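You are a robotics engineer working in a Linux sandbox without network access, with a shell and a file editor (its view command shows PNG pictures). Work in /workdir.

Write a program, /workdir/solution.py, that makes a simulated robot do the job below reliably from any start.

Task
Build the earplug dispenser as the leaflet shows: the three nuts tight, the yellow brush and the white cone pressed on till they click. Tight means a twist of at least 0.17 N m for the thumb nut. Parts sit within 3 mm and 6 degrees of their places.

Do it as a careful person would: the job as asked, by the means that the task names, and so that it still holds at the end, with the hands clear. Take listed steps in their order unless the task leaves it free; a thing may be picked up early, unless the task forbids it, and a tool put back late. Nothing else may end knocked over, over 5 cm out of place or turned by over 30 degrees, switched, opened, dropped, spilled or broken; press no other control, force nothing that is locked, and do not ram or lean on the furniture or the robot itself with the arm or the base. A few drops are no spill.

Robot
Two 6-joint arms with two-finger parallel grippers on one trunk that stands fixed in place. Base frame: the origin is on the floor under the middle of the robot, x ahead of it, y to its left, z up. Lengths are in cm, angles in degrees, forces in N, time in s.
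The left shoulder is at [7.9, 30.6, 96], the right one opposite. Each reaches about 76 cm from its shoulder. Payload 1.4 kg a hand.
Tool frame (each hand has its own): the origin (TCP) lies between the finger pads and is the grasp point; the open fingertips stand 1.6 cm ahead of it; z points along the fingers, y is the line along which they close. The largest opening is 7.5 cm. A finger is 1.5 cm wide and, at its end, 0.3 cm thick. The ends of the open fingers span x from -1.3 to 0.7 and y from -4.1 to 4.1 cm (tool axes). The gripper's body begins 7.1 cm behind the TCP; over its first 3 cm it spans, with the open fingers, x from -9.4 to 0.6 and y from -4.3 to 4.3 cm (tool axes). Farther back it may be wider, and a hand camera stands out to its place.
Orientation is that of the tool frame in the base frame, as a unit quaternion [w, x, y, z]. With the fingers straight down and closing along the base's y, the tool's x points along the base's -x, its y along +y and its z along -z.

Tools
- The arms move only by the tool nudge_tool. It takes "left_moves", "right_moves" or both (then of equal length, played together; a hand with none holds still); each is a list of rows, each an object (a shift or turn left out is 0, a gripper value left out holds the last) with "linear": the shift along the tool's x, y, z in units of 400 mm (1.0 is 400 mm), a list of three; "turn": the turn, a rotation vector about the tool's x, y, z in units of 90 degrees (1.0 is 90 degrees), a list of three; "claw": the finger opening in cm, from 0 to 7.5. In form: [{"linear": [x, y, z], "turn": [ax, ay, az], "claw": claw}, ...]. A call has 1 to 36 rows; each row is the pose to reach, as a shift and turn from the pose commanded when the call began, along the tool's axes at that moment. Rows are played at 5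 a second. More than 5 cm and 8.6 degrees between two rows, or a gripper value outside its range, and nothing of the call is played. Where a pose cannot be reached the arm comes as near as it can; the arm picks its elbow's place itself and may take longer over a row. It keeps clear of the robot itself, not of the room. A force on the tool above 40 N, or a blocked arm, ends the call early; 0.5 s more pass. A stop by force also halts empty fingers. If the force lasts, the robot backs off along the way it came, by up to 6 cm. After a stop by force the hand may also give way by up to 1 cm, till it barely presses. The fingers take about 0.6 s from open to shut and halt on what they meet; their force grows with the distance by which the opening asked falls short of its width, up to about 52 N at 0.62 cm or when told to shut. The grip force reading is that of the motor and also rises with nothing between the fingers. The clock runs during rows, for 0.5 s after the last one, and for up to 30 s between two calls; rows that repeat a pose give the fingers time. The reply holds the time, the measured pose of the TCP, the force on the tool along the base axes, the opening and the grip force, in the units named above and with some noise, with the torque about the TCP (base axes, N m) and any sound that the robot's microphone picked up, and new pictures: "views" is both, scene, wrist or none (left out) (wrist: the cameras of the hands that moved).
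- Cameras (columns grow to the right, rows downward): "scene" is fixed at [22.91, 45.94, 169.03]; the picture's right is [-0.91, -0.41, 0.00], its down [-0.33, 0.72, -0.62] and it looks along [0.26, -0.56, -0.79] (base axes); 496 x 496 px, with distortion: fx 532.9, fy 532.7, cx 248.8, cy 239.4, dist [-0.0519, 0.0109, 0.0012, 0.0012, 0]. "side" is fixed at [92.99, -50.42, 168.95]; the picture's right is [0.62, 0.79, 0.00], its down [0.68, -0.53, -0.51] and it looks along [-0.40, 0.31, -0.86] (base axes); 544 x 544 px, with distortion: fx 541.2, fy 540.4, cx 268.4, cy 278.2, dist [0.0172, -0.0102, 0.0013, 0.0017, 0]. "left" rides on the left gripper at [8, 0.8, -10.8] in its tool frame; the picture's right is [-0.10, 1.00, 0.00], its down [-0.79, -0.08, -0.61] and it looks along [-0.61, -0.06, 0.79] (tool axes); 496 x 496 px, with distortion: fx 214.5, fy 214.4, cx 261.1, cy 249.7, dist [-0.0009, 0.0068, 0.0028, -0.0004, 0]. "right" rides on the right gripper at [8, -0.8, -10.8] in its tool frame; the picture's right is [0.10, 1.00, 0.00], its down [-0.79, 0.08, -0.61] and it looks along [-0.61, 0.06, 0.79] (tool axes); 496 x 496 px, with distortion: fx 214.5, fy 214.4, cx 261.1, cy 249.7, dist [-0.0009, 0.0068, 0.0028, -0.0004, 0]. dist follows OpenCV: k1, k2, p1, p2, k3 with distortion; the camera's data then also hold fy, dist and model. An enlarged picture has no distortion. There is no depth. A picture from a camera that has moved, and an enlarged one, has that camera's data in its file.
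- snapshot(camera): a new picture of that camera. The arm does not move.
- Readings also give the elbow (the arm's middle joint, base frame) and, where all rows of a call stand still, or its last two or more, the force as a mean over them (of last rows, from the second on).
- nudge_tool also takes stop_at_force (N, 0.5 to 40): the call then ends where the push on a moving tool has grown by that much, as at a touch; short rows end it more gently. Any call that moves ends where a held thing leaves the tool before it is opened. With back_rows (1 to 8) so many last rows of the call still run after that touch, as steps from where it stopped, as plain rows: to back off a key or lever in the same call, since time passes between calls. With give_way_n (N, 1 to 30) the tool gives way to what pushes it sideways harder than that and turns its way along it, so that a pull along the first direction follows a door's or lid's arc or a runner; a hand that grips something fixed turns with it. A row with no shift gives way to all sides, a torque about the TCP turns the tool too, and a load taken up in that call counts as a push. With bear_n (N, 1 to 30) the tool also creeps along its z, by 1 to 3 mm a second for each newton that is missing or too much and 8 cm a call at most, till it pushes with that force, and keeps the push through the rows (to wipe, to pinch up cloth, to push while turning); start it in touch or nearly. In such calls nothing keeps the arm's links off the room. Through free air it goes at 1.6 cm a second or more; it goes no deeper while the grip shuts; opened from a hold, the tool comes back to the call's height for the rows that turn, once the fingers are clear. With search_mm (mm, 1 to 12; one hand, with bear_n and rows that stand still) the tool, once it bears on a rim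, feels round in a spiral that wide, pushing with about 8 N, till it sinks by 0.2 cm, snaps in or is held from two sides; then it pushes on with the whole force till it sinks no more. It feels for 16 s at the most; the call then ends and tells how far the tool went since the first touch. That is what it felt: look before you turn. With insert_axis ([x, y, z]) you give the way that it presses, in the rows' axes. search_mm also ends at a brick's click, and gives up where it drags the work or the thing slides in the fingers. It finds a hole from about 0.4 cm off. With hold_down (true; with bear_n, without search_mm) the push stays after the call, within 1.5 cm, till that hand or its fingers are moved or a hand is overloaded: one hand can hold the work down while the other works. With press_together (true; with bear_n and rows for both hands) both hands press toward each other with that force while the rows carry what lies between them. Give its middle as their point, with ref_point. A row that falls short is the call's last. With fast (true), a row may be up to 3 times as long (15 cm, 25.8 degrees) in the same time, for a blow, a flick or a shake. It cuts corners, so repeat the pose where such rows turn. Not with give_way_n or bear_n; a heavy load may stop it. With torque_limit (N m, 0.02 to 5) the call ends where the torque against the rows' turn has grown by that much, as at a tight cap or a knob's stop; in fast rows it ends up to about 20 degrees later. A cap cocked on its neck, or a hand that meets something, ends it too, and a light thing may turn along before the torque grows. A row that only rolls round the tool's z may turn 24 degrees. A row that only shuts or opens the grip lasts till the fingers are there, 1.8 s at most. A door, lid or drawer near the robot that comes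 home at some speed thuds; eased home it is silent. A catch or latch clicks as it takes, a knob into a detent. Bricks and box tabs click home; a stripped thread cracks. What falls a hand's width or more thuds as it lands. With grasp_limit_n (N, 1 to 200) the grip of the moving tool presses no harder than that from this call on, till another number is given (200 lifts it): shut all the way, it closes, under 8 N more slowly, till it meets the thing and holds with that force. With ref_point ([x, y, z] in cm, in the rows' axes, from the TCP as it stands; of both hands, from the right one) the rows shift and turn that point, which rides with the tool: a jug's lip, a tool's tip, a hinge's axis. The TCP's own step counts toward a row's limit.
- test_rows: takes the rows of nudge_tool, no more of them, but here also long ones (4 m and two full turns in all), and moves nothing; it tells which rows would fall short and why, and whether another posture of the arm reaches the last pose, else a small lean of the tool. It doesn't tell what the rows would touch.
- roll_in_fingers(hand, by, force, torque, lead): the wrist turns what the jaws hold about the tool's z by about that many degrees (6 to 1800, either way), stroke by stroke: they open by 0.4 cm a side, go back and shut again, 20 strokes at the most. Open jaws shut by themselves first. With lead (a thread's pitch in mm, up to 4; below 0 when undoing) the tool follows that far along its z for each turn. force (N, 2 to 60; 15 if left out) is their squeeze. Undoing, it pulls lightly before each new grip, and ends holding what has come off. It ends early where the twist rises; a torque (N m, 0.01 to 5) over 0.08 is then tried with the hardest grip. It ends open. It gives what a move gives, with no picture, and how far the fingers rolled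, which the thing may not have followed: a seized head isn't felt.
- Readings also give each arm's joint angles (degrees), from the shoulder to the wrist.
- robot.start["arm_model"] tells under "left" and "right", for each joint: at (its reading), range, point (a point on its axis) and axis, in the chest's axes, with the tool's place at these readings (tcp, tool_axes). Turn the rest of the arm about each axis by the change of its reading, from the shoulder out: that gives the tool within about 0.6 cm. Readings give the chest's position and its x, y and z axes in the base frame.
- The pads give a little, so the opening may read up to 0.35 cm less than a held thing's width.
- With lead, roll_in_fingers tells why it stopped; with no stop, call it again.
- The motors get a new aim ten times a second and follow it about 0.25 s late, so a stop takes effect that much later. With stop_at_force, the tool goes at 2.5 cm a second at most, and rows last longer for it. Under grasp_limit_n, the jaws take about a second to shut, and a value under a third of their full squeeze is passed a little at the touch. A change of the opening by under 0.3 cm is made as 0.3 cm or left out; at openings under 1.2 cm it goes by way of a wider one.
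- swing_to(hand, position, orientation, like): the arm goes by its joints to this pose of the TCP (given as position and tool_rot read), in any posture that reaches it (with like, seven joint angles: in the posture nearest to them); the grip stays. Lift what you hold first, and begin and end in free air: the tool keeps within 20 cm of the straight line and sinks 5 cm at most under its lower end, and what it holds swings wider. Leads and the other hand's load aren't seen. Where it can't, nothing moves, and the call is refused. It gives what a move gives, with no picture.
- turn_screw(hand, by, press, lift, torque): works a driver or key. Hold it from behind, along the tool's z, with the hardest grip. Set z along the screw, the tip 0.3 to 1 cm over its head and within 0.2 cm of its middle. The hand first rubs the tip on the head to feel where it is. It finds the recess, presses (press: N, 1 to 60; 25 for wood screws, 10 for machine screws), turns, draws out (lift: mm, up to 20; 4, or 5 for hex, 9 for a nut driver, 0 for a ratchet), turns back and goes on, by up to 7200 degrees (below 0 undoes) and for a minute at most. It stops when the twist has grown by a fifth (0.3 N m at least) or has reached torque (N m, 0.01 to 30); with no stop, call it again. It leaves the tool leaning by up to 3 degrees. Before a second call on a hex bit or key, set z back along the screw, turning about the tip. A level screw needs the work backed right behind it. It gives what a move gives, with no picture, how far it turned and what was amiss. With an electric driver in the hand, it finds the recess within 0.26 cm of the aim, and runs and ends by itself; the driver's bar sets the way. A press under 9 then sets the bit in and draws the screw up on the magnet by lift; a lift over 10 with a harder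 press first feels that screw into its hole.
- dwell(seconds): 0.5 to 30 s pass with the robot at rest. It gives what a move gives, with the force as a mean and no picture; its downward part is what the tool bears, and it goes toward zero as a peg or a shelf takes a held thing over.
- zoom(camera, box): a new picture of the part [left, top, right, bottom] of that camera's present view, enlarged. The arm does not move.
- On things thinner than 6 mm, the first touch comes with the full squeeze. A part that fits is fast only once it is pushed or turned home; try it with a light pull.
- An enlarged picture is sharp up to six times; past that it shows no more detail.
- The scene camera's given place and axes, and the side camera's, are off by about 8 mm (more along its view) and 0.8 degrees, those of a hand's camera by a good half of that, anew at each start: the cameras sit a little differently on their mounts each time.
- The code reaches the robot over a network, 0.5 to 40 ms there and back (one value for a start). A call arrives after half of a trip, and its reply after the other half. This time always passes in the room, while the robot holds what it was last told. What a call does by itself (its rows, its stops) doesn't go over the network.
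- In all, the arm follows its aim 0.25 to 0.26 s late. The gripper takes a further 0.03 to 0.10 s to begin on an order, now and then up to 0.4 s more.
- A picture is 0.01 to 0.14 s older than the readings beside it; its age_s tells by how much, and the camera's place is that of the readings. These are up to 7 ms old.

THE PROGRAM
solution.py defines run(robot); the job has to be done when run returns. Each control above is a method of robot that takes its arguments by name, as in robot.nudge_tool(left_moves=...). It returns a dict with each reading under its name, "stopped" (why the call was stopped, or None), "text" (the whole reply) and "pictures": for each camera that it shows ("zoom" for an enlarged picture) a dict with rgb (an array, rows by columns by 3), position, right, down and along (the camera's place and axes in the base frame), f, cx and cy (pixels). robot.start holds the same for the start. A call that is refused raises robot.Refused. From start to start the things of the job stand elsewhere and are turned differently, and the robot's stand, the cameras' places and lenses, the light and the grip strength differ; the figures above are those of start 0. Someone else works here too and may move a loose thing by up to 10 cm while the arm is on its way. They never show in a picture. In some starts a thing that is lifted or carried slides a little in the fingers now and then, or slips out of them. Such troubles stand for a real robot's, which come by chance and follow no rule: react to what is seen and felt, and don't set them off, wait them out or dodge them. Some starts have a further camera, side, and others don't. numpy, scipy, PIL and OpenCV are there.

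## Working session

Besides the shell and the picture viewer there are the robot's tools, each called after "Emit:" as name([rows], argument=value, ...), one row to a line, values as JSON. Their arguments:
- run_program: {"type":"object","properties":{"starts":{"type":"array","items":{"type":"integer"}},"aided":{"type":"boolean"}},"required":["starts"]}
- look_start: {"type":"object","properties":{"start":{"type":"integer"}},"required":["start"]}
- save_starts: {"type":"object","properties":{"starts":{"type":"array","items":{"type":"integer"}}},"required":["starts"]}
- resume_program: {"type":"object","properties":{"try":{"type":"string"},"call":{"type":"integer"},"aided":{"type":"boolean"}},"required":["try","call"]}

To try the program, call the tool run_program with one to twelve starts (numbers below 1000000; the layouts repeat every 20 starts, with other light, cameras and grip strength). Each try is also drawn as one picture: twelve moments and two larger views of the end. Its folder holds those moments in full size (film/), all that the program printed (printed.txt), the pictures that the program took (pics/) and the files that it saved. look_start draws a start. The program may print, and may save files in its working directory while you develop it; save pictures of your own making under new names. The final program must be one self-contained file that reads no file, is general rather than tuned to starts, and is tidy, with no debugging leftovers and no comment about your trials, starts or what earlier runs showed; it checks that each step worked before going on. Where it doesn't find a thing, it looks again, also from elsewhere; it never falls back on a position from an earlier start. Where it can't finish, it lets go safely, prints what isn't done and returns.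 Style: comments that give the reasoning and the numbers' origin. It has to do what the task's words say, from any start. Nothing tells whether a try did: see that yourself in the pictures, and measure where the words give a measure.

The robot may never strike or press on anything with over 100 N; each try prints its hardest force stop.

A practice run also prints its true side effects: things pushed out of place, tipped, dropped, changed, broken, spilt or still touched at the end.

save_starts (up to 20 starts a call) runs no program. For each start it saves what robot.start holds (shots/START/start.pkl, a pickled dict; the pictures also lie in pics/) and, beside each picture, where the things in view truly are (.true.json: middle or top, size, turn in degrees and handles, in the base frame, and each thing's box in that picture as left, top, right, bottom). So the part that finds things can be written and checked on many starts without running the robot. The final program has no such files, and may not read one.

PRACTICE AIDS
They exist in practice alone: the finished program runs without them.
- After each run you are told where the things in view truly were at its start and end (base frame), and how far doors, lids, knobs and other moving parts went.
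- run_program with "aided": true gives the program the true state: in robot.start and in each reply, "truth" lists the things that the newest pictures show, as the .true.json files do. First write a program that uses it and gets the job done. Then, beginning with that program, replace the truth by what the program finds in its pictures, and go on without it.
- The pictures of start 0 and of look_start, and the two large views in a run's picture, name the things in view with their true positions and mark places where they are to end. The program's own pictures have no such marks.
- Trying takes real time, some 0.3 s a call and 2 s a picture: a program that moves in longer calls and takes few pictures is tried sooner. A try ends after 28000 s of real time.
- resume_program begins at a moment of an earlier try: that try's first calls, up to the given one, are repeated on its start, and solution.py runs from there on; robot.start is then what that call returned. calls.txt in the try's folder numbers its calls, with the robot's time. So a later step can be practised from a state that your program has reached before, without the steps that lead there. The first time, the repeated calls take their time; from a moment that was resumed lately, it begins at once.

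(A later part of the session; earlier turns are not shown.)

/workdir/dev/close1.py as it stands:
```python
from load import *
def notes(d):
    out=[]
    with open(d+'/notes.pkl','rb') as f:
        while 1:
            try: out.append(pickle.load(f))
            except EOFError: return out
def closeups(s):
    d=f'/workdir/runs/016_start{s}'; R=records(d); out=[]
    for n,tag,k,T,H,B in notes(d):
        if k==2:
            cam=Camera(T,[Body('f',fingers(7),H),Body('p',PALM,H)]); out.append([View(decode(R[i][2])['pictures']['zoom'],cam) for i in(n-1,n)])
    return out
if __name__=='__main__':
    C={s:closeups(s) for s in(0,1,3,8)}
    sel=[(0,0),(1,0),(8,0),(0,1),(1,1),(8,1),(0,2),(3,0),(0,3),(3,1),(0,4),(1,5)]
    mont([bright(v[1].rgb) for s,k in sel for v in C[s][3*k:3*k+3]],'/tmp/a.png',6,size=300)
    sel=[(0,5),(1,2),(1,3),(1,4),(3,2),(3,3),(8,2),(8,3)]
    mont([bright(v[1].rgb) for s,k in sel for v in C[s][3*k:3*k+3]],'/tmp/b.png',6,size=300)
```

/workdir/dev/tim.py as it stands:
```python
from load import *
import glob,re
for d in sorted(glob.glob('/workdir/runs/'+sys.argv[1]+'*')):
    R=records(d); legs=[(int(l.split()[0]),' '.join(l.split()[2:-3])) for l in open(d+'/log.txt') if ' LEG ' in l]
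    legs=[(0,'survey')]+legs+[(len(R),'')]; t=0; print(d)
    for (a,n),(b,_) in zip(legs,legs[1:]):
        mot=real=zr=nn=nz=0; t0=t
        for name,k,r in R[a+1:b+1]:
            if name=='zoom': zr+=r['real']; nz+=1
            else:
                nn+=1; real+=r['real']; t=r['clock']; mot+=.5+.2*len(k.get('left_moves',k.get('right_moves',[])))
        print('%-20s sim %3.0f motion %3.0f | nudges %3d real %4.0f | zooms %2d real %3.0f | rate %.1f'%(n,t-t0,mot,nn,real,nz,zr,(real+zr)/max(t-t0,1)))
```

```bash
cd /workdir && grep -hE "LEG|TROUBLE|STOP" runs/026_start120/log.txt | cut -c1-200; python dev/tim.py 026_start120 2>&1 | tail -20; df -h /workdir | tail -1; du -sh runs
```

```text
83 LEG cup right 0.00 True 107.70
116 LEG long sleeve right 0.12 True 169.20
148 LEG long sleeve left 4.97 False 122.30
168 LEG long sleeve right 0.01 True 232.90
208 LEG long sleeve left 9.47 False 279.60
232 LEG long sleeve right 0.00 True 347.50
260 LEG axle plate right 0.29 True 445.80
292 LEG short sleeve right 0.03 True 482.70
327 LEG short sleeve right 0.00 True 535.50
369 LEG short sleeve right 0.00 True 598.30
404 LEG glide ring right 2.67 True 650.70
468 LEG wheel left 1.59 True 403.70
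501 LEG collar plate right 0.04 True 755.00
541 LEG thumb nut right 0.00 True 860.40
628 TROUBLE the thumb nut would not go in
637 LEG thumb nut right 1.00 True 1025.30
725 LEG thumb nut right 0.45 True 1175.50
782 LEG thumb nut right 0.13 True 1269.40
819 LEG brush right 6.97 True 1329.70
845 LEG cone right 7.75 False 1370.30
863 LEG cone right 3.00 True 1427.30
894 LEG card left 2.56 True 812.70
923 LEG tube right 0.07 True 1491.00
936 STOP ['heard: thud', 'stopped in row 9 (right hand): the held thing left the tool; the commanded pose is now the measured one']
937 TROUBLE the tube slipped out of the fingers
951 LEG tube right 0.77 True 1590.50
985 LEG lid right 0.00 True 1640.40
long sleeve left     sim  61 motion  52 | nudges  16 real   79 | zooms  8 real   9 | rate 1.4
long sleeve right    sim  48 motion  44 | nudges  16 real   69 | zooms 12 real  14 | rate 1.7
axle plate right     sim  37 motion  33 | nudges  14 real   56 | zooms 18 real  17 | rate 2.0
short sleeve right   sim  53 motion  48 | nudges  23 real   89 | zooms 12 real  14 | rate 1.9
short sleeve right   sim  63 motion  57 | nudges  30 real  103 | zooms 12 real  17 | rate 1.9
short sleeve right   sim  52 motion  47 | nudges  23 real   88 | zooms 12 real  14 | rate 1.9
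glide ring right     sim  98 motion  91 | nudges  48 real  261 | zooms 16 real  25 | rate 2.9
wheel left           sim  57 motion  51 | nudges  21 real  119 | zooms 12 real  17 | rate 2.4
collar plate right   sim  55 motion  49 | nudges  22 real   93 | zooms 18 real  20 | rate 2.0
thumb nut right      sim 165 motion 155 | nudges  74 real  584 | zooms 22 real  28 | rate 3.7
thumb nut right      sim 150 motion 141 | nudges  66 real  532 | zooms 22 real  27 | rate 3.7
thumb nut right      sim  94 motion  85 | nudges  39 real  236 | zooms 18 real  23 | rate 2.8
thumb nut right      sim  60 motion  52 | nudges  25 real  112 | zooms 12 real  19 | rate 2.2
brush right          sim  41 motion  34 | nudges  14 real   73 | zooms 12 real  14 | rate 2.1
cone right           sim  57 motion  33 | nudges  12 real   68 | zooms  6 real   8 | rate 1.3
cone right           sim  58 motion  51 | nudges  19 real  122 | zooms 12 real  17 | rate 2.4
card left            sim  53 motion  44 | nudges  17 real   92 | zooms 12 real  21 | rate 2.1
tube right           sim  53 motion  48 | nudges  16 real   70 | zooms 12 real  15 | rate 1.6
tube right           sim  50 motion  44 | nudges  22 real   83 | zooms 12 real  16 | rate 2.0
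lid right            sim  40 motion  34 | nudges  14 real   48 | zooms 12 real  16 | rate 1.6
/dev/vda        252G  3.6G   78G   5% /
2.0G	runs
```

```bash
cd /workdir && grep -h "confirm" runs/026_start*/log.txt | cut -d' ' -f3- | sort | cut -c1-80 | awk '{printf "%s; ", $0} END{print ""}' | fold -w 220; grep -h STOP runs/026_start126/log.txt | head -2 | cut -c1-400; grep -h " look " runs/026_start*/log.txt | awk '$5<0.42 || $6>3.5' | cut -c1-100; grep -c " look " runs/026_start*/log.txt; grep -n "sure" src/*.py
```

```text
axle plate 0.76 [ 0.05 -0.1 0.05 0.02 -0.1 0.02]; axle plate 0.77 [ 0. -0. 0.03 0. -0.26 -0.14]; axle plate 0.78 [-0.03 0.06 0.04 0.03 -0.11 -0.23]; axle plate 0.80 [ 0.09 0. -0.06 -0.06 -0.27 -0.02]; brush 0.59 [ 0.04 0
.04 -0.03 -0.16 -0.69 0. ]; brush 0.65 [-0.03 0.04 -0.02 0.94 -1.89 0. ]; brush 0.66 [-0.08 0.01 -0.01 -0.53 -1.11 0. ]; card 0.61 [-0.22 0.03 0. -0.51 -0.11 0.23]; card 0.64 [-0.25 0.02 0.02 -0.23 0.01 -0.18]; collar pl
ate 0.65 [-0.04 0.13 -0.03 0.2 -0.01 0.24]; collar plate 0.69 [-0.01 0.05 -0.01 -0.07 0.07 0.2 ]; collar plate 0.71 [-0. 0.07 -0.04 -0.08 0.05 0.43]; cone 0.55 [-0.08 -0.07 0.03 0.06 -0.42 -0.04]; cone 0.60 [-0.06 -0.09 
0.02 -0.26 -0.34 0.27]; cup 0.57 [ 0.16 -0.07 0.06 -0.43 0.66 -0. ]; cup 0.58 [ 0.04 0.04 0.06 -0.23 0.03 -0. ]; cup 0.59 [0.12 0.07 0.12 0.01 0.07 0. ]; cup 0.60 [-0.01 0.01 0.09 -0.09 -0.08 -0. ]; glide ring 0.55 [ 0.2
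 0.09 -0.01 -0.16 0.9 -0. ]; glide ring 0.65 [ 0.11 0.03 -0.02 -0.34 0.75 -0. ]; glide ring 0.65 [ 0.11 0.07 -0.05 -0.1 0.98 -0. ]; lid 0.65 [-0.01 -0.11 0.06 -0.11 0.15 0. ]; lid 0.71 [0.03 0.07 0.01 0.01 0.1 0. ]; long
 sleeve 0.62 [ 0.02 0.04 0.04 -0.1 0.37 -0. ]; long sleeve 0.63 [ 0.12 0.12 -0.01 0.93 -0.98 -0. ]; long sleeve 0.66 [ 0.06 -0.04 -0.01 -1.21 -0.98 0. ]; long sleeve 0.66 [-0.01 -0.03 0.04 0.1 0.07 -0. ]; long sleeve 0.6
8 [ 0.08 0.11 0.01 0.02 0.26 -0. ]; long sleeve 0.69 [ 0.05 0.05 0.05 0.44 -0.7 0. ]; long sleeve 0.69 [ 0.08 0.12 -0.04 0.14 -0.52 0. ]; long sleeve 0.70 [ 0.05 0.05 -0.03 -0.12 1.04 -0. ]; long sleeve 0.71 [ 0.02 -0.01
 -0. 0.24 0.04 -0. ]; long sleeve 0.71 [ 0.2 -0.09 -0.03 -0.09 0.02 0. ]; long sleeve 0.73 [ 0.02 0.11 -0.04 0.18 -0.31 -0. ]; long sleeve 0.73 [-0.07 -0.03 -0.05 0.01 1.14 0. ]; short sleeve 0.57 [ 0.17 -0.01 -0.14 -0.2
6 1.45 0. ]; short sleeve 0.59 [ 0.15 0.02 -0.07 -0.35 0.89 0. ]; short sleeve 0.60 [ 0.14 0.07 -0.08 -0.72 0.99 -0. ]; short sleeve 0.63 [ 0.12 0.09 -0.05 -0.26 0.62 0. ]; short sleeve 0.64 [ 0.13 0.05 -0.09 0.22 -0.21 
-0. ]; short sleeve 0.65 [ 0.06 -0. -0.05 -0.46 0.8 -0. ]; short sleeve 0.65 [ 0.09 0.07 -0.11 -0.08 0.11 0. ]; short sleeve 0.68 [ 0.12 0.07 -0.1 -0.02 -0.08 0. ]; short sleeve 0.69 [ 0.19 -0.01 -0.1 -0.51 1.24 -0. ]; s
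hort sleeve 0.71 [ 0.08 0.1 -0.06 -0.48 0.95 -0. ]; short sleeve 0.71 [ 0.12 0.12 -0.04 -0.21 0.42 -0. ]; thumb nut 0.51 [-0.01 -0. -0.02 0.35 -0.98 -0. ]; thumb nut 0.66 [-0.05 -0.03 -0.01 0.31 -1.08 0. ]; thumb nut 0.6
6 [-0.08 0.14 -0. 1.08 -0.46 0. ]; thumb nut 0.67 [-0.07 0.05 -0. 1.18 -0.59 0. ]; thumb nut 0.68 [-0.02 0.03 -0.01 1.02 -0.69 0. ]; thumb nut 0.70 [-0.13 0.09 -0.05 0.24 -0.51 0. ]; thumb nut 0.72 [ 0.01 0.25 -0.58 2.74
 -2.24 -0. ]; thumb nut 0.76 [-0.03 0.05 0. 0.49 -0.76 0. ]; thumb nut 0.78 [-0.06 0.04 -0.06 0.13 -0.56 0. ]; tube 0.46 [ 0.02 0.1 0.02 0.09 -0.05 -0. ]; tube 0.48 [ 0.08 0.02 0.02 0.27 -0.01 -0. ]; wheel 0.63 [ 0.07 -0
.06 0.07 -0.04 -0.06 -0.6 ]; wheel 0.69 [ 0.05 -0.06 0.04 -0.03 0.01 -0.33]; wheel 0.69 [ 0.07 -0. 0.06 0.03 0.03 0.38]; 
332 STOP ["right hand out of reach, approached as far as the arm can: row 23 (row 23: the arm would meet the robot's body; short by 0.6 cm and 9.0 degrees)"]
336 STOP ["right hand out of reach, approached as far as the arm can: row 1 (row 1: the arm would meet the robot's body; short by 0.4 cm and 2.0 degrees)"]
109 look right 0.64 0.57 4.54 [ 0.04 0.01 0.12 0.08 -0.19 0.02]
141 look right 0.78 0.80 3.92 [ 0.11 0.02 0.14 0.1 -0.33 -0.07]
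208 look right 0.45 0.48 3.59 [-0.02 -0.01 -0.1 0.18 -0.09 -0.25]
226 look left 0.54 0.52 4.59 [-0.2 0.07 -0.13 0.09 0.05 0.09]
410 look right 0.42 0.33 0.84 [-0.04 0.02 0. 0.01 0.05 0.08]
446 look right 0.52 0.54 4.54 [ 0.1 0.07 0.17 0.07 -0.22 -0.19]
449 look right 0.55 0.56 3.68 [-0.03 -0.01 -0.12 -0.1 0.22 -0.03]
472 look left 0.58 0.58 3.53 [-0.13 -0.04 0.05 -0.23 0.29 0.09]
508 look right 0.64 0.65 4.63 [-0.05 -0.23 -0.03 -0.1 0.01 -0.52]
600 look right 0.58 0.46 4.50 [ 0.07 0.01 0.18 0.13 -0.35 -0.09]
603 look right 0.58 0.55 4.50 [-0.06 -0.02 -0.16 -0.08 0.25 0.02]
743 look right 0.63 0.59 3.77 [ 0.02 -0.02 -0.05 -0.2 -0.3 0.51]
755 look right 0.68 0.68 5.77 [ 0.1 -0.06 0.17 0.06 -0.33 -0.07]
758 look right 0.65 0.61 3.99 [-0.02 -0.05 -0.14 -0.09 0.17 -0.07]
777 look right 0.68 0.67 4.01 [ 0.05 0.01 0.13 0.06 -0.25 0.08]
832 look right 0.58 0.55 5.44 [-0.08 0.42 0.01 0.31 -0.04 0.57]
839 look right 0.55 0.52 4.58 [ 0.07 0.01 0.16 0.1 -0.13 -0.04]
901 look left 0.52 0.54 3.66 [ 0.09 0.1 -0.08 0.01 0.06 -0.09]
908 look left 0.55 0.53 3.57 [-0.09 0.15 -0.13 0.02 -0.04 0.37]
945 look right 0.52 0.53 3.77 [-0.12 -0.14 -0.02 -0.06 0.11 -0.49]
343 look right 0.54 0.54 3.80 [ 0.05 0.04 0.13 0.05 -0.24 -0.06]
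406 look right 0.42 0.31 1.37 [-0.05 -0.03 -0.06 -0.15 0.03 0.09]
434 look right 0.44 0.33 1.28 [-0.05 -0.01 -0.07 -0.1 0.04 0.1 ]
503 look right 0.56 0.58 4.20 [ 0.04 0.18 -0.04 0.06 -0.14 -0.27]
639 look right 0.50 0.49 4.70 [-0.17 0.11 0.03 0.22 0.32 0.06]
700 look left 0.60 0.59 3.75 [-0.16 -0.04 0. 0.06 0. 0.33]
714 look left 0.58 0.58 3.59 [ 0.08 0.17 0.11 -0.02 -0.29 0.42]
726 look right 0.43 0.45 3.96 [ 0.1 -0.02 -0.08 0.02 -0.02 0.22]
729 look right 0.52 0.52 4.47 [ 0.07 0.06 -0.07 -0.21 -0.29 0.38]
739 look right 0.52 0.52 4.38 [ 0.08 0.05 -0.04 -0.19 -0.33 0.38]
749 look right 0.53 0.53 3.96 [ 0.09 0. -0.05 -0.23 -0.29 0.28]
773 look right 0.52 0.52 3.94 [ 0.04 0.05 0.12 0.09 -0.15 -0.01]
817 look left 0.56 0.58 5.39 [ 0.08 0.24 -0.01 0.2 0.08 -0.05]
824 look left 0.58 0.57 3.89 [ 0.04 0.2 -0.06 -0.05 -0.22 0.38]
879 look right 0.56 0.55 3.51 [ 0.07 0.03 0.1 0.07 -0.17 0.18]
898 look right 0.48 0.49 3.90 [-0.17 0.18 0.04 -0.2 -0.1 -0.41]
915 look right 0.48 0.50 3.69 [ 0.01 0.02 0.13 0.07 -0.19 0. ]
274 look right 0.53 0.56 4.85 [ 0. -0.01 -0.17 -0.19 -0.08 0.17]
370 look right 0.48 0.39 2.16 [ 0.1 -0.13 -0.03 -0.09 -0.04 -0.14]
373 look right 0.45 0.40 2.11 [ 0.07 -0.13 -0.03 -0.11 -0.03 -0.08]
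588 look right 0.66 0.65 3.61 [-0.09 -0.03 0.16 0.28 -0.54 -0.34]
646 look right 0.60 0.57 4.87 [-0.19 0.26 -0. 0.38 0.02 0.84]
689 look right 0.67 0.69 3.72 [-0.06 0.14 0.09 0.15 0.06 0.29]
109 look right 0.69 0.63 3.68 [ 0.01 0.01 0.06 0. -0.2 0.04]
runs/026_start120/log.txt:161
runs/026_start121/log.txt:152
runs/026_start123/log.txt:124
runs/026_start126/log.txt:61
src/d_arm.py:58:    """Degrees by which each joint trails its aim as it slides. Measured; it grows with the load."""
src/h_look.py:82:        self.sure = free.surprise < 6 and share > 0.3
src/h_look.py:83:        if self.sure:
src/i_job.py:42:        """Measure how the held part sits in the fingers."""
```

```bash
cd /workdir && cat > dev/s_.py <<'E'
import re,glob,sys
for f in sorted(glob.glob('/workdir/runs/%s_start*/log.txt'%sys.argv[1])):
    seq=[];name=''
    for l in open(f):
        w=l.split()
        if len(w)<2: continue
        if w[1]=='sink': seq.append(re.findall(r'-?\d+\.?\d*',l.split('[')[1])[2])
        elif seq:
            if len(seq)>3: print(f[-12:-8],w[0],name,' '.join(seq))
            seq=[]
        if w[1]=='LEG': name=w[2]
E
python dev/s_.py 026
```

```text
t120 141 long 0.63 -0.09 -0.32 -0.74
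t120 446 glide 0.52 0.08 -0.25 -0.32 -0.39 -0.44 -0.45
t120 461 glide 0.43 -0.14 -0.34 -0.37 -0.43 -0.61
t120 575 thumb 0.62 -0.09 -0.36 -0.36 -0.36 -0.36 -0.37
t120 586 thumb 0.58 -0.05 -0.27 -0.27 -0.27 -0.27 -0.27
t120 616 thumb 0.42 -0.01 -0.17 -0.18 -0.2 -0.18 -0.18
t120 627 thumb 0.55 0.25 -0.05 -0.26 -0.29 -0.29 -0.49
t120 669 thumb 0.29 0.07 -0.29 -0.31 -0.3 -0.29 -0.3
t120 680 thumb 0.56 -0.09 -0.28 -0.29 -0.31 -0.3 -0.3
t120 698 thumb 0.45 -0.05 -0.24 -0.26 -0.27 -0.25 -0.24
t120 713 thumb 0.5 -0.13 -0.34 -0.36 -0.36 -0.35 -0.34
t120 755 thumb 0.43 -0.22 -0.38 -0.4 -0.42 -0.43 -0.45
t120 772 thumb 0.55 -0.08 -0.24 -0.25 -0.24 -0.24 -0.24
t120 814 thumb 0.46 -0.03 -0.26 -0.28 -1.
t120 887 cone 0.41 0.22 -0.21 -0.8
t120 919 card 0.56 -0.13 -0.38 -0.91
t121 149 long 0.61 -0.03 -0.31 -0.33 -0.38 -0.9
t121 309 short 0.45 0.23 -0.28 -0.84
t121 343 short 0.38 -0.1 -0.28 -0.3 -0.32 -0.41 -0.43
t121 361 short 0.44 -0.15 -0.36 -0.45
t121 395 short 0.43 -0.22 -0.42 -0.45 -0.73
t121 570 thumb 0.63 -0.09 -0.31 -0.35 -0.34 -0.36 -0.35
t121 587 thumb 0.54 0.01 -0.22 -0.25 -0.22 -0.22 -0.22
t121 667 thumb 0.31 0.02 -0.13 -0.14 -0.14 -0.16 -0.15
t121 679 thumb 0.44 0. -0.17 -0.17 -0.17 -0.18 -0.19
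t121 687 thumb 0.55 -0.17 -0.34 -0.39 -0.65
t121 773 brush 0.52 0.08 0.09 0.07 -0.62
t121 804 cone 0.62 0.02 -0.34 -0.44 -1.05
t121 841 card 0.46 -0.1 -0.37 -0.41 -0.83
t123 169 long 0.51 -0.07 -0.31 -0.41 -0.42 -0.92
t123 395 glide 0.53 -0.18 -0.32 -0.35 -0.37 -0.79
t123 431 wheel 0.63 0.24 0.17 0.19 -0.58
t123 514 thumb 0.57 -0.02 -0.14 -0.16 -0.16 -0.16 -0.16
t123 527 thumb 0.39 -0.03 -0.17 -0.19 -0.2 -0.17 -0.17
t123 568 thumb 0.57 -0.07 -0.18 -0.21 -0.23 -0.24 -0.25
t123 608 thumb 0.43 -0.05 -0.12 -0.15 -0.16 -0.17 -0.18
t123 622 thumb 0.35 0.09 0.05 -0.05 -0.05 -0.05 -0.06
t123 629 thumb 0.33 -0.02 -0.21 -1.17
t126 195 long 0.58 -0.16 -0.26 -0.35 -0.71
t126 323 short 0.44 -0.23 -0.32 -0.58
```

```bash
cd /workdir && grep -n "0.01 0.25 -0.58" runs/026_start*/log.txt; f=$(grep -l "0.01 0.25 -0.58" runs/026_start*/log.txt); grep -B16 -A3 "0.01 0.25 -0.58" $f | cut -c1-170; cat dev/show.py
```

```text
runs/026_start123/log.txt:445:633 confirm thumb nut 0.72 [ 0.01 0.25 -0.58 2.74 -2.24 -0. ]
615 sink [ 0.03 0.07 -0.05] [-4.6, 1.0, 2.7]
616 sink [ 0.03 0.09 -0.05] [-2.1, 0.7, 3.5]
617 sink [ 0.02 0.09 -0.05] [-3.9, 0.5, 3.5]
618 sink [-0.01 0.18 -0.06] [-5.1, 0.8, 2.3]
622 look right 0.63 0.62 1.22 [ 0.01 0.02 0.03 0.08 -0.1 0.02]
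622 held thumb nut 0.76 0.71 0.25 [-0.13 -0.01 0. ] [ 0.12 -2.67 0.17]
624 settle 2 0.98
624 sink [ 0.01 -0.12 0.33] [1.1, -0.8, -0.6]
625 sink [-0.06 -0.02 -0.02] [-1.2, -0.2, -0.8]
626 sink [-0.07 -0.05 -0.21] [-4.8, 1.3, 3.0]
627 sink [-0.16 -0.19 -1.17] [-2.8, 1.5, 2.3]
629 look right 0.65 0.64 2.73 [ 0.01 0.11 0.04 0.06 -0.22 0.2 ]
629 held thumb nut 0.71 0.67 0.23 [-0.12 -0.01 0. ] [ 0.49 -3.2 0.63]
629 engaged [-0.13 -0.06 -1.11]
629 down 0.05 [-0.04 -0.02 0.05 -1.52 1.79 0.2 ] [-2.8, 1.5, 2.3]
633 look right 0.67 0.63 1.11 [-0.03 -0.07 -0.02 0.03 -0.01 -0.22]
633 confirm thumb nut 0.72 [ 0.01 0.25 -0.58 2.74 -2.24 -0. ]
633 SAVED real 2398
633 LEG brush right 6.26 True 982.60
636 look right 0.60 0.58 1.89 [-0.01 -0.04 0.04 0.11 -0.07 -0.02]
"""show.py run tag first last [step] : overlays of noted views -> /tmp/a.png ; joints(run,a,b,side)"""
from load import *
from close1 import notes
SH={k.name:k.shape for k in KINDS}|{'board':BOARD,'base':BASE,'holders':HOLDERS,'pegs':PEGS}
def rd(r): return glob.glob('/workdir/runs/'+r.replace('/','_start'))[0]
def joints(run,a,b,side='right'):
    A=Arm.__new__(Arm); A.side=side; q0=None
    for i,(n,k,r) in enumerate(records(rd(run))):
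        if a<=i<=b and n!='zoom':
            q=A.motor_angles(r); print(i,n[:5],len(k.get(side+'_moves',[])),q if q0 is None else q-q0,r[side+'_position'],r[side+'_ft_force'],r[side+'_gripper_width'],r['stopped'] or ''); q0=q
def noted(run,tags,a,b):
    d=rd(run); R=records(d); out=[]
    for n,tag,k,T,H,B in notes(d):
        if a<=n<=b and tag in tags.split(','):
            side=R[n][1]['camera']; w=[r[side+'_gripper_width'] for _,_,r in R[:n] if side+'_gripper_width' in r][-1]
            cam=Camera(T,[Body('f',fingers(w),H),Body('p',PALM,H)])
            out.append((n,[View(decode(R[i][2])['pictures']['zoom'],cam) for i in range(n-k+1,n+1)],[Body(m,SH[m],t) for m,t in B]))
    return out
if __name__=='__main__':
    a=sys.argv
    if a[2] in('right','left'): joints(a[1],int(a[3]),int(a[4]),a[2])
    else:
        N=noted(a[1],a[2],int(a[3]),int(a[4]))[::int(a[5]) if len(a)>5 else 1]; I=[(n,overlay(v,B,v.camera.blockers)) for n,V,B in N for v in V][:12]
        mont([i for n,i in I],'/tmp/a.png',min(len(I),3 if len(I)<7 else 4),labels=[n for n,i in I],size=496 if len(I)<7 else 400)
```

```bash
cd /workdir/dev && timeout 200 python show.py 026/123 held,confirm 622 633 && ls ../runs/026_start123 ../runs/026_start123/film && cat ../runs/026_start123/printed.txt | cut -c1-300 | tail -5
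```

```text
../runs/026_start123:
calls.txt
ck_109.pkl
ck_142.pkl
ck_176.pkl
ck_231.pkl
ck_274.pkl
ck_304.pkl
ck_334.pkl
ck_364.pkl
ck_400.pkl
ck_438.pkl
ck_481.pkl
ck_538.pkl
ck_573.pkl
ck_633.pkl
ck_664.pkl
ck_82.pkl
film
film.png
log.txt
notes.pkl
printed.txt
rec.pkl
solution.py

../runs/026_start123/film:
00_0s.png
01_41s.png
02_95s.png
03_142s.png
04_206s.png
05_293s.png
06_369s.png
07_510s.png
08_704s.png
09_912s.png
10_1012s.png
11_1138s.png
    part = self.bring(kind, np.array(place))
  File "solution.py", line 2069, in bring
    raise Trouble(f"the {kind.name} could not be found or put in")
<run_path>.Trouble: the cone could not be found or put in
 real 2697 {'zoom': (298, 355), 'swing_to': (2, 2), 'nudge_tool': (420, 2112)}
```

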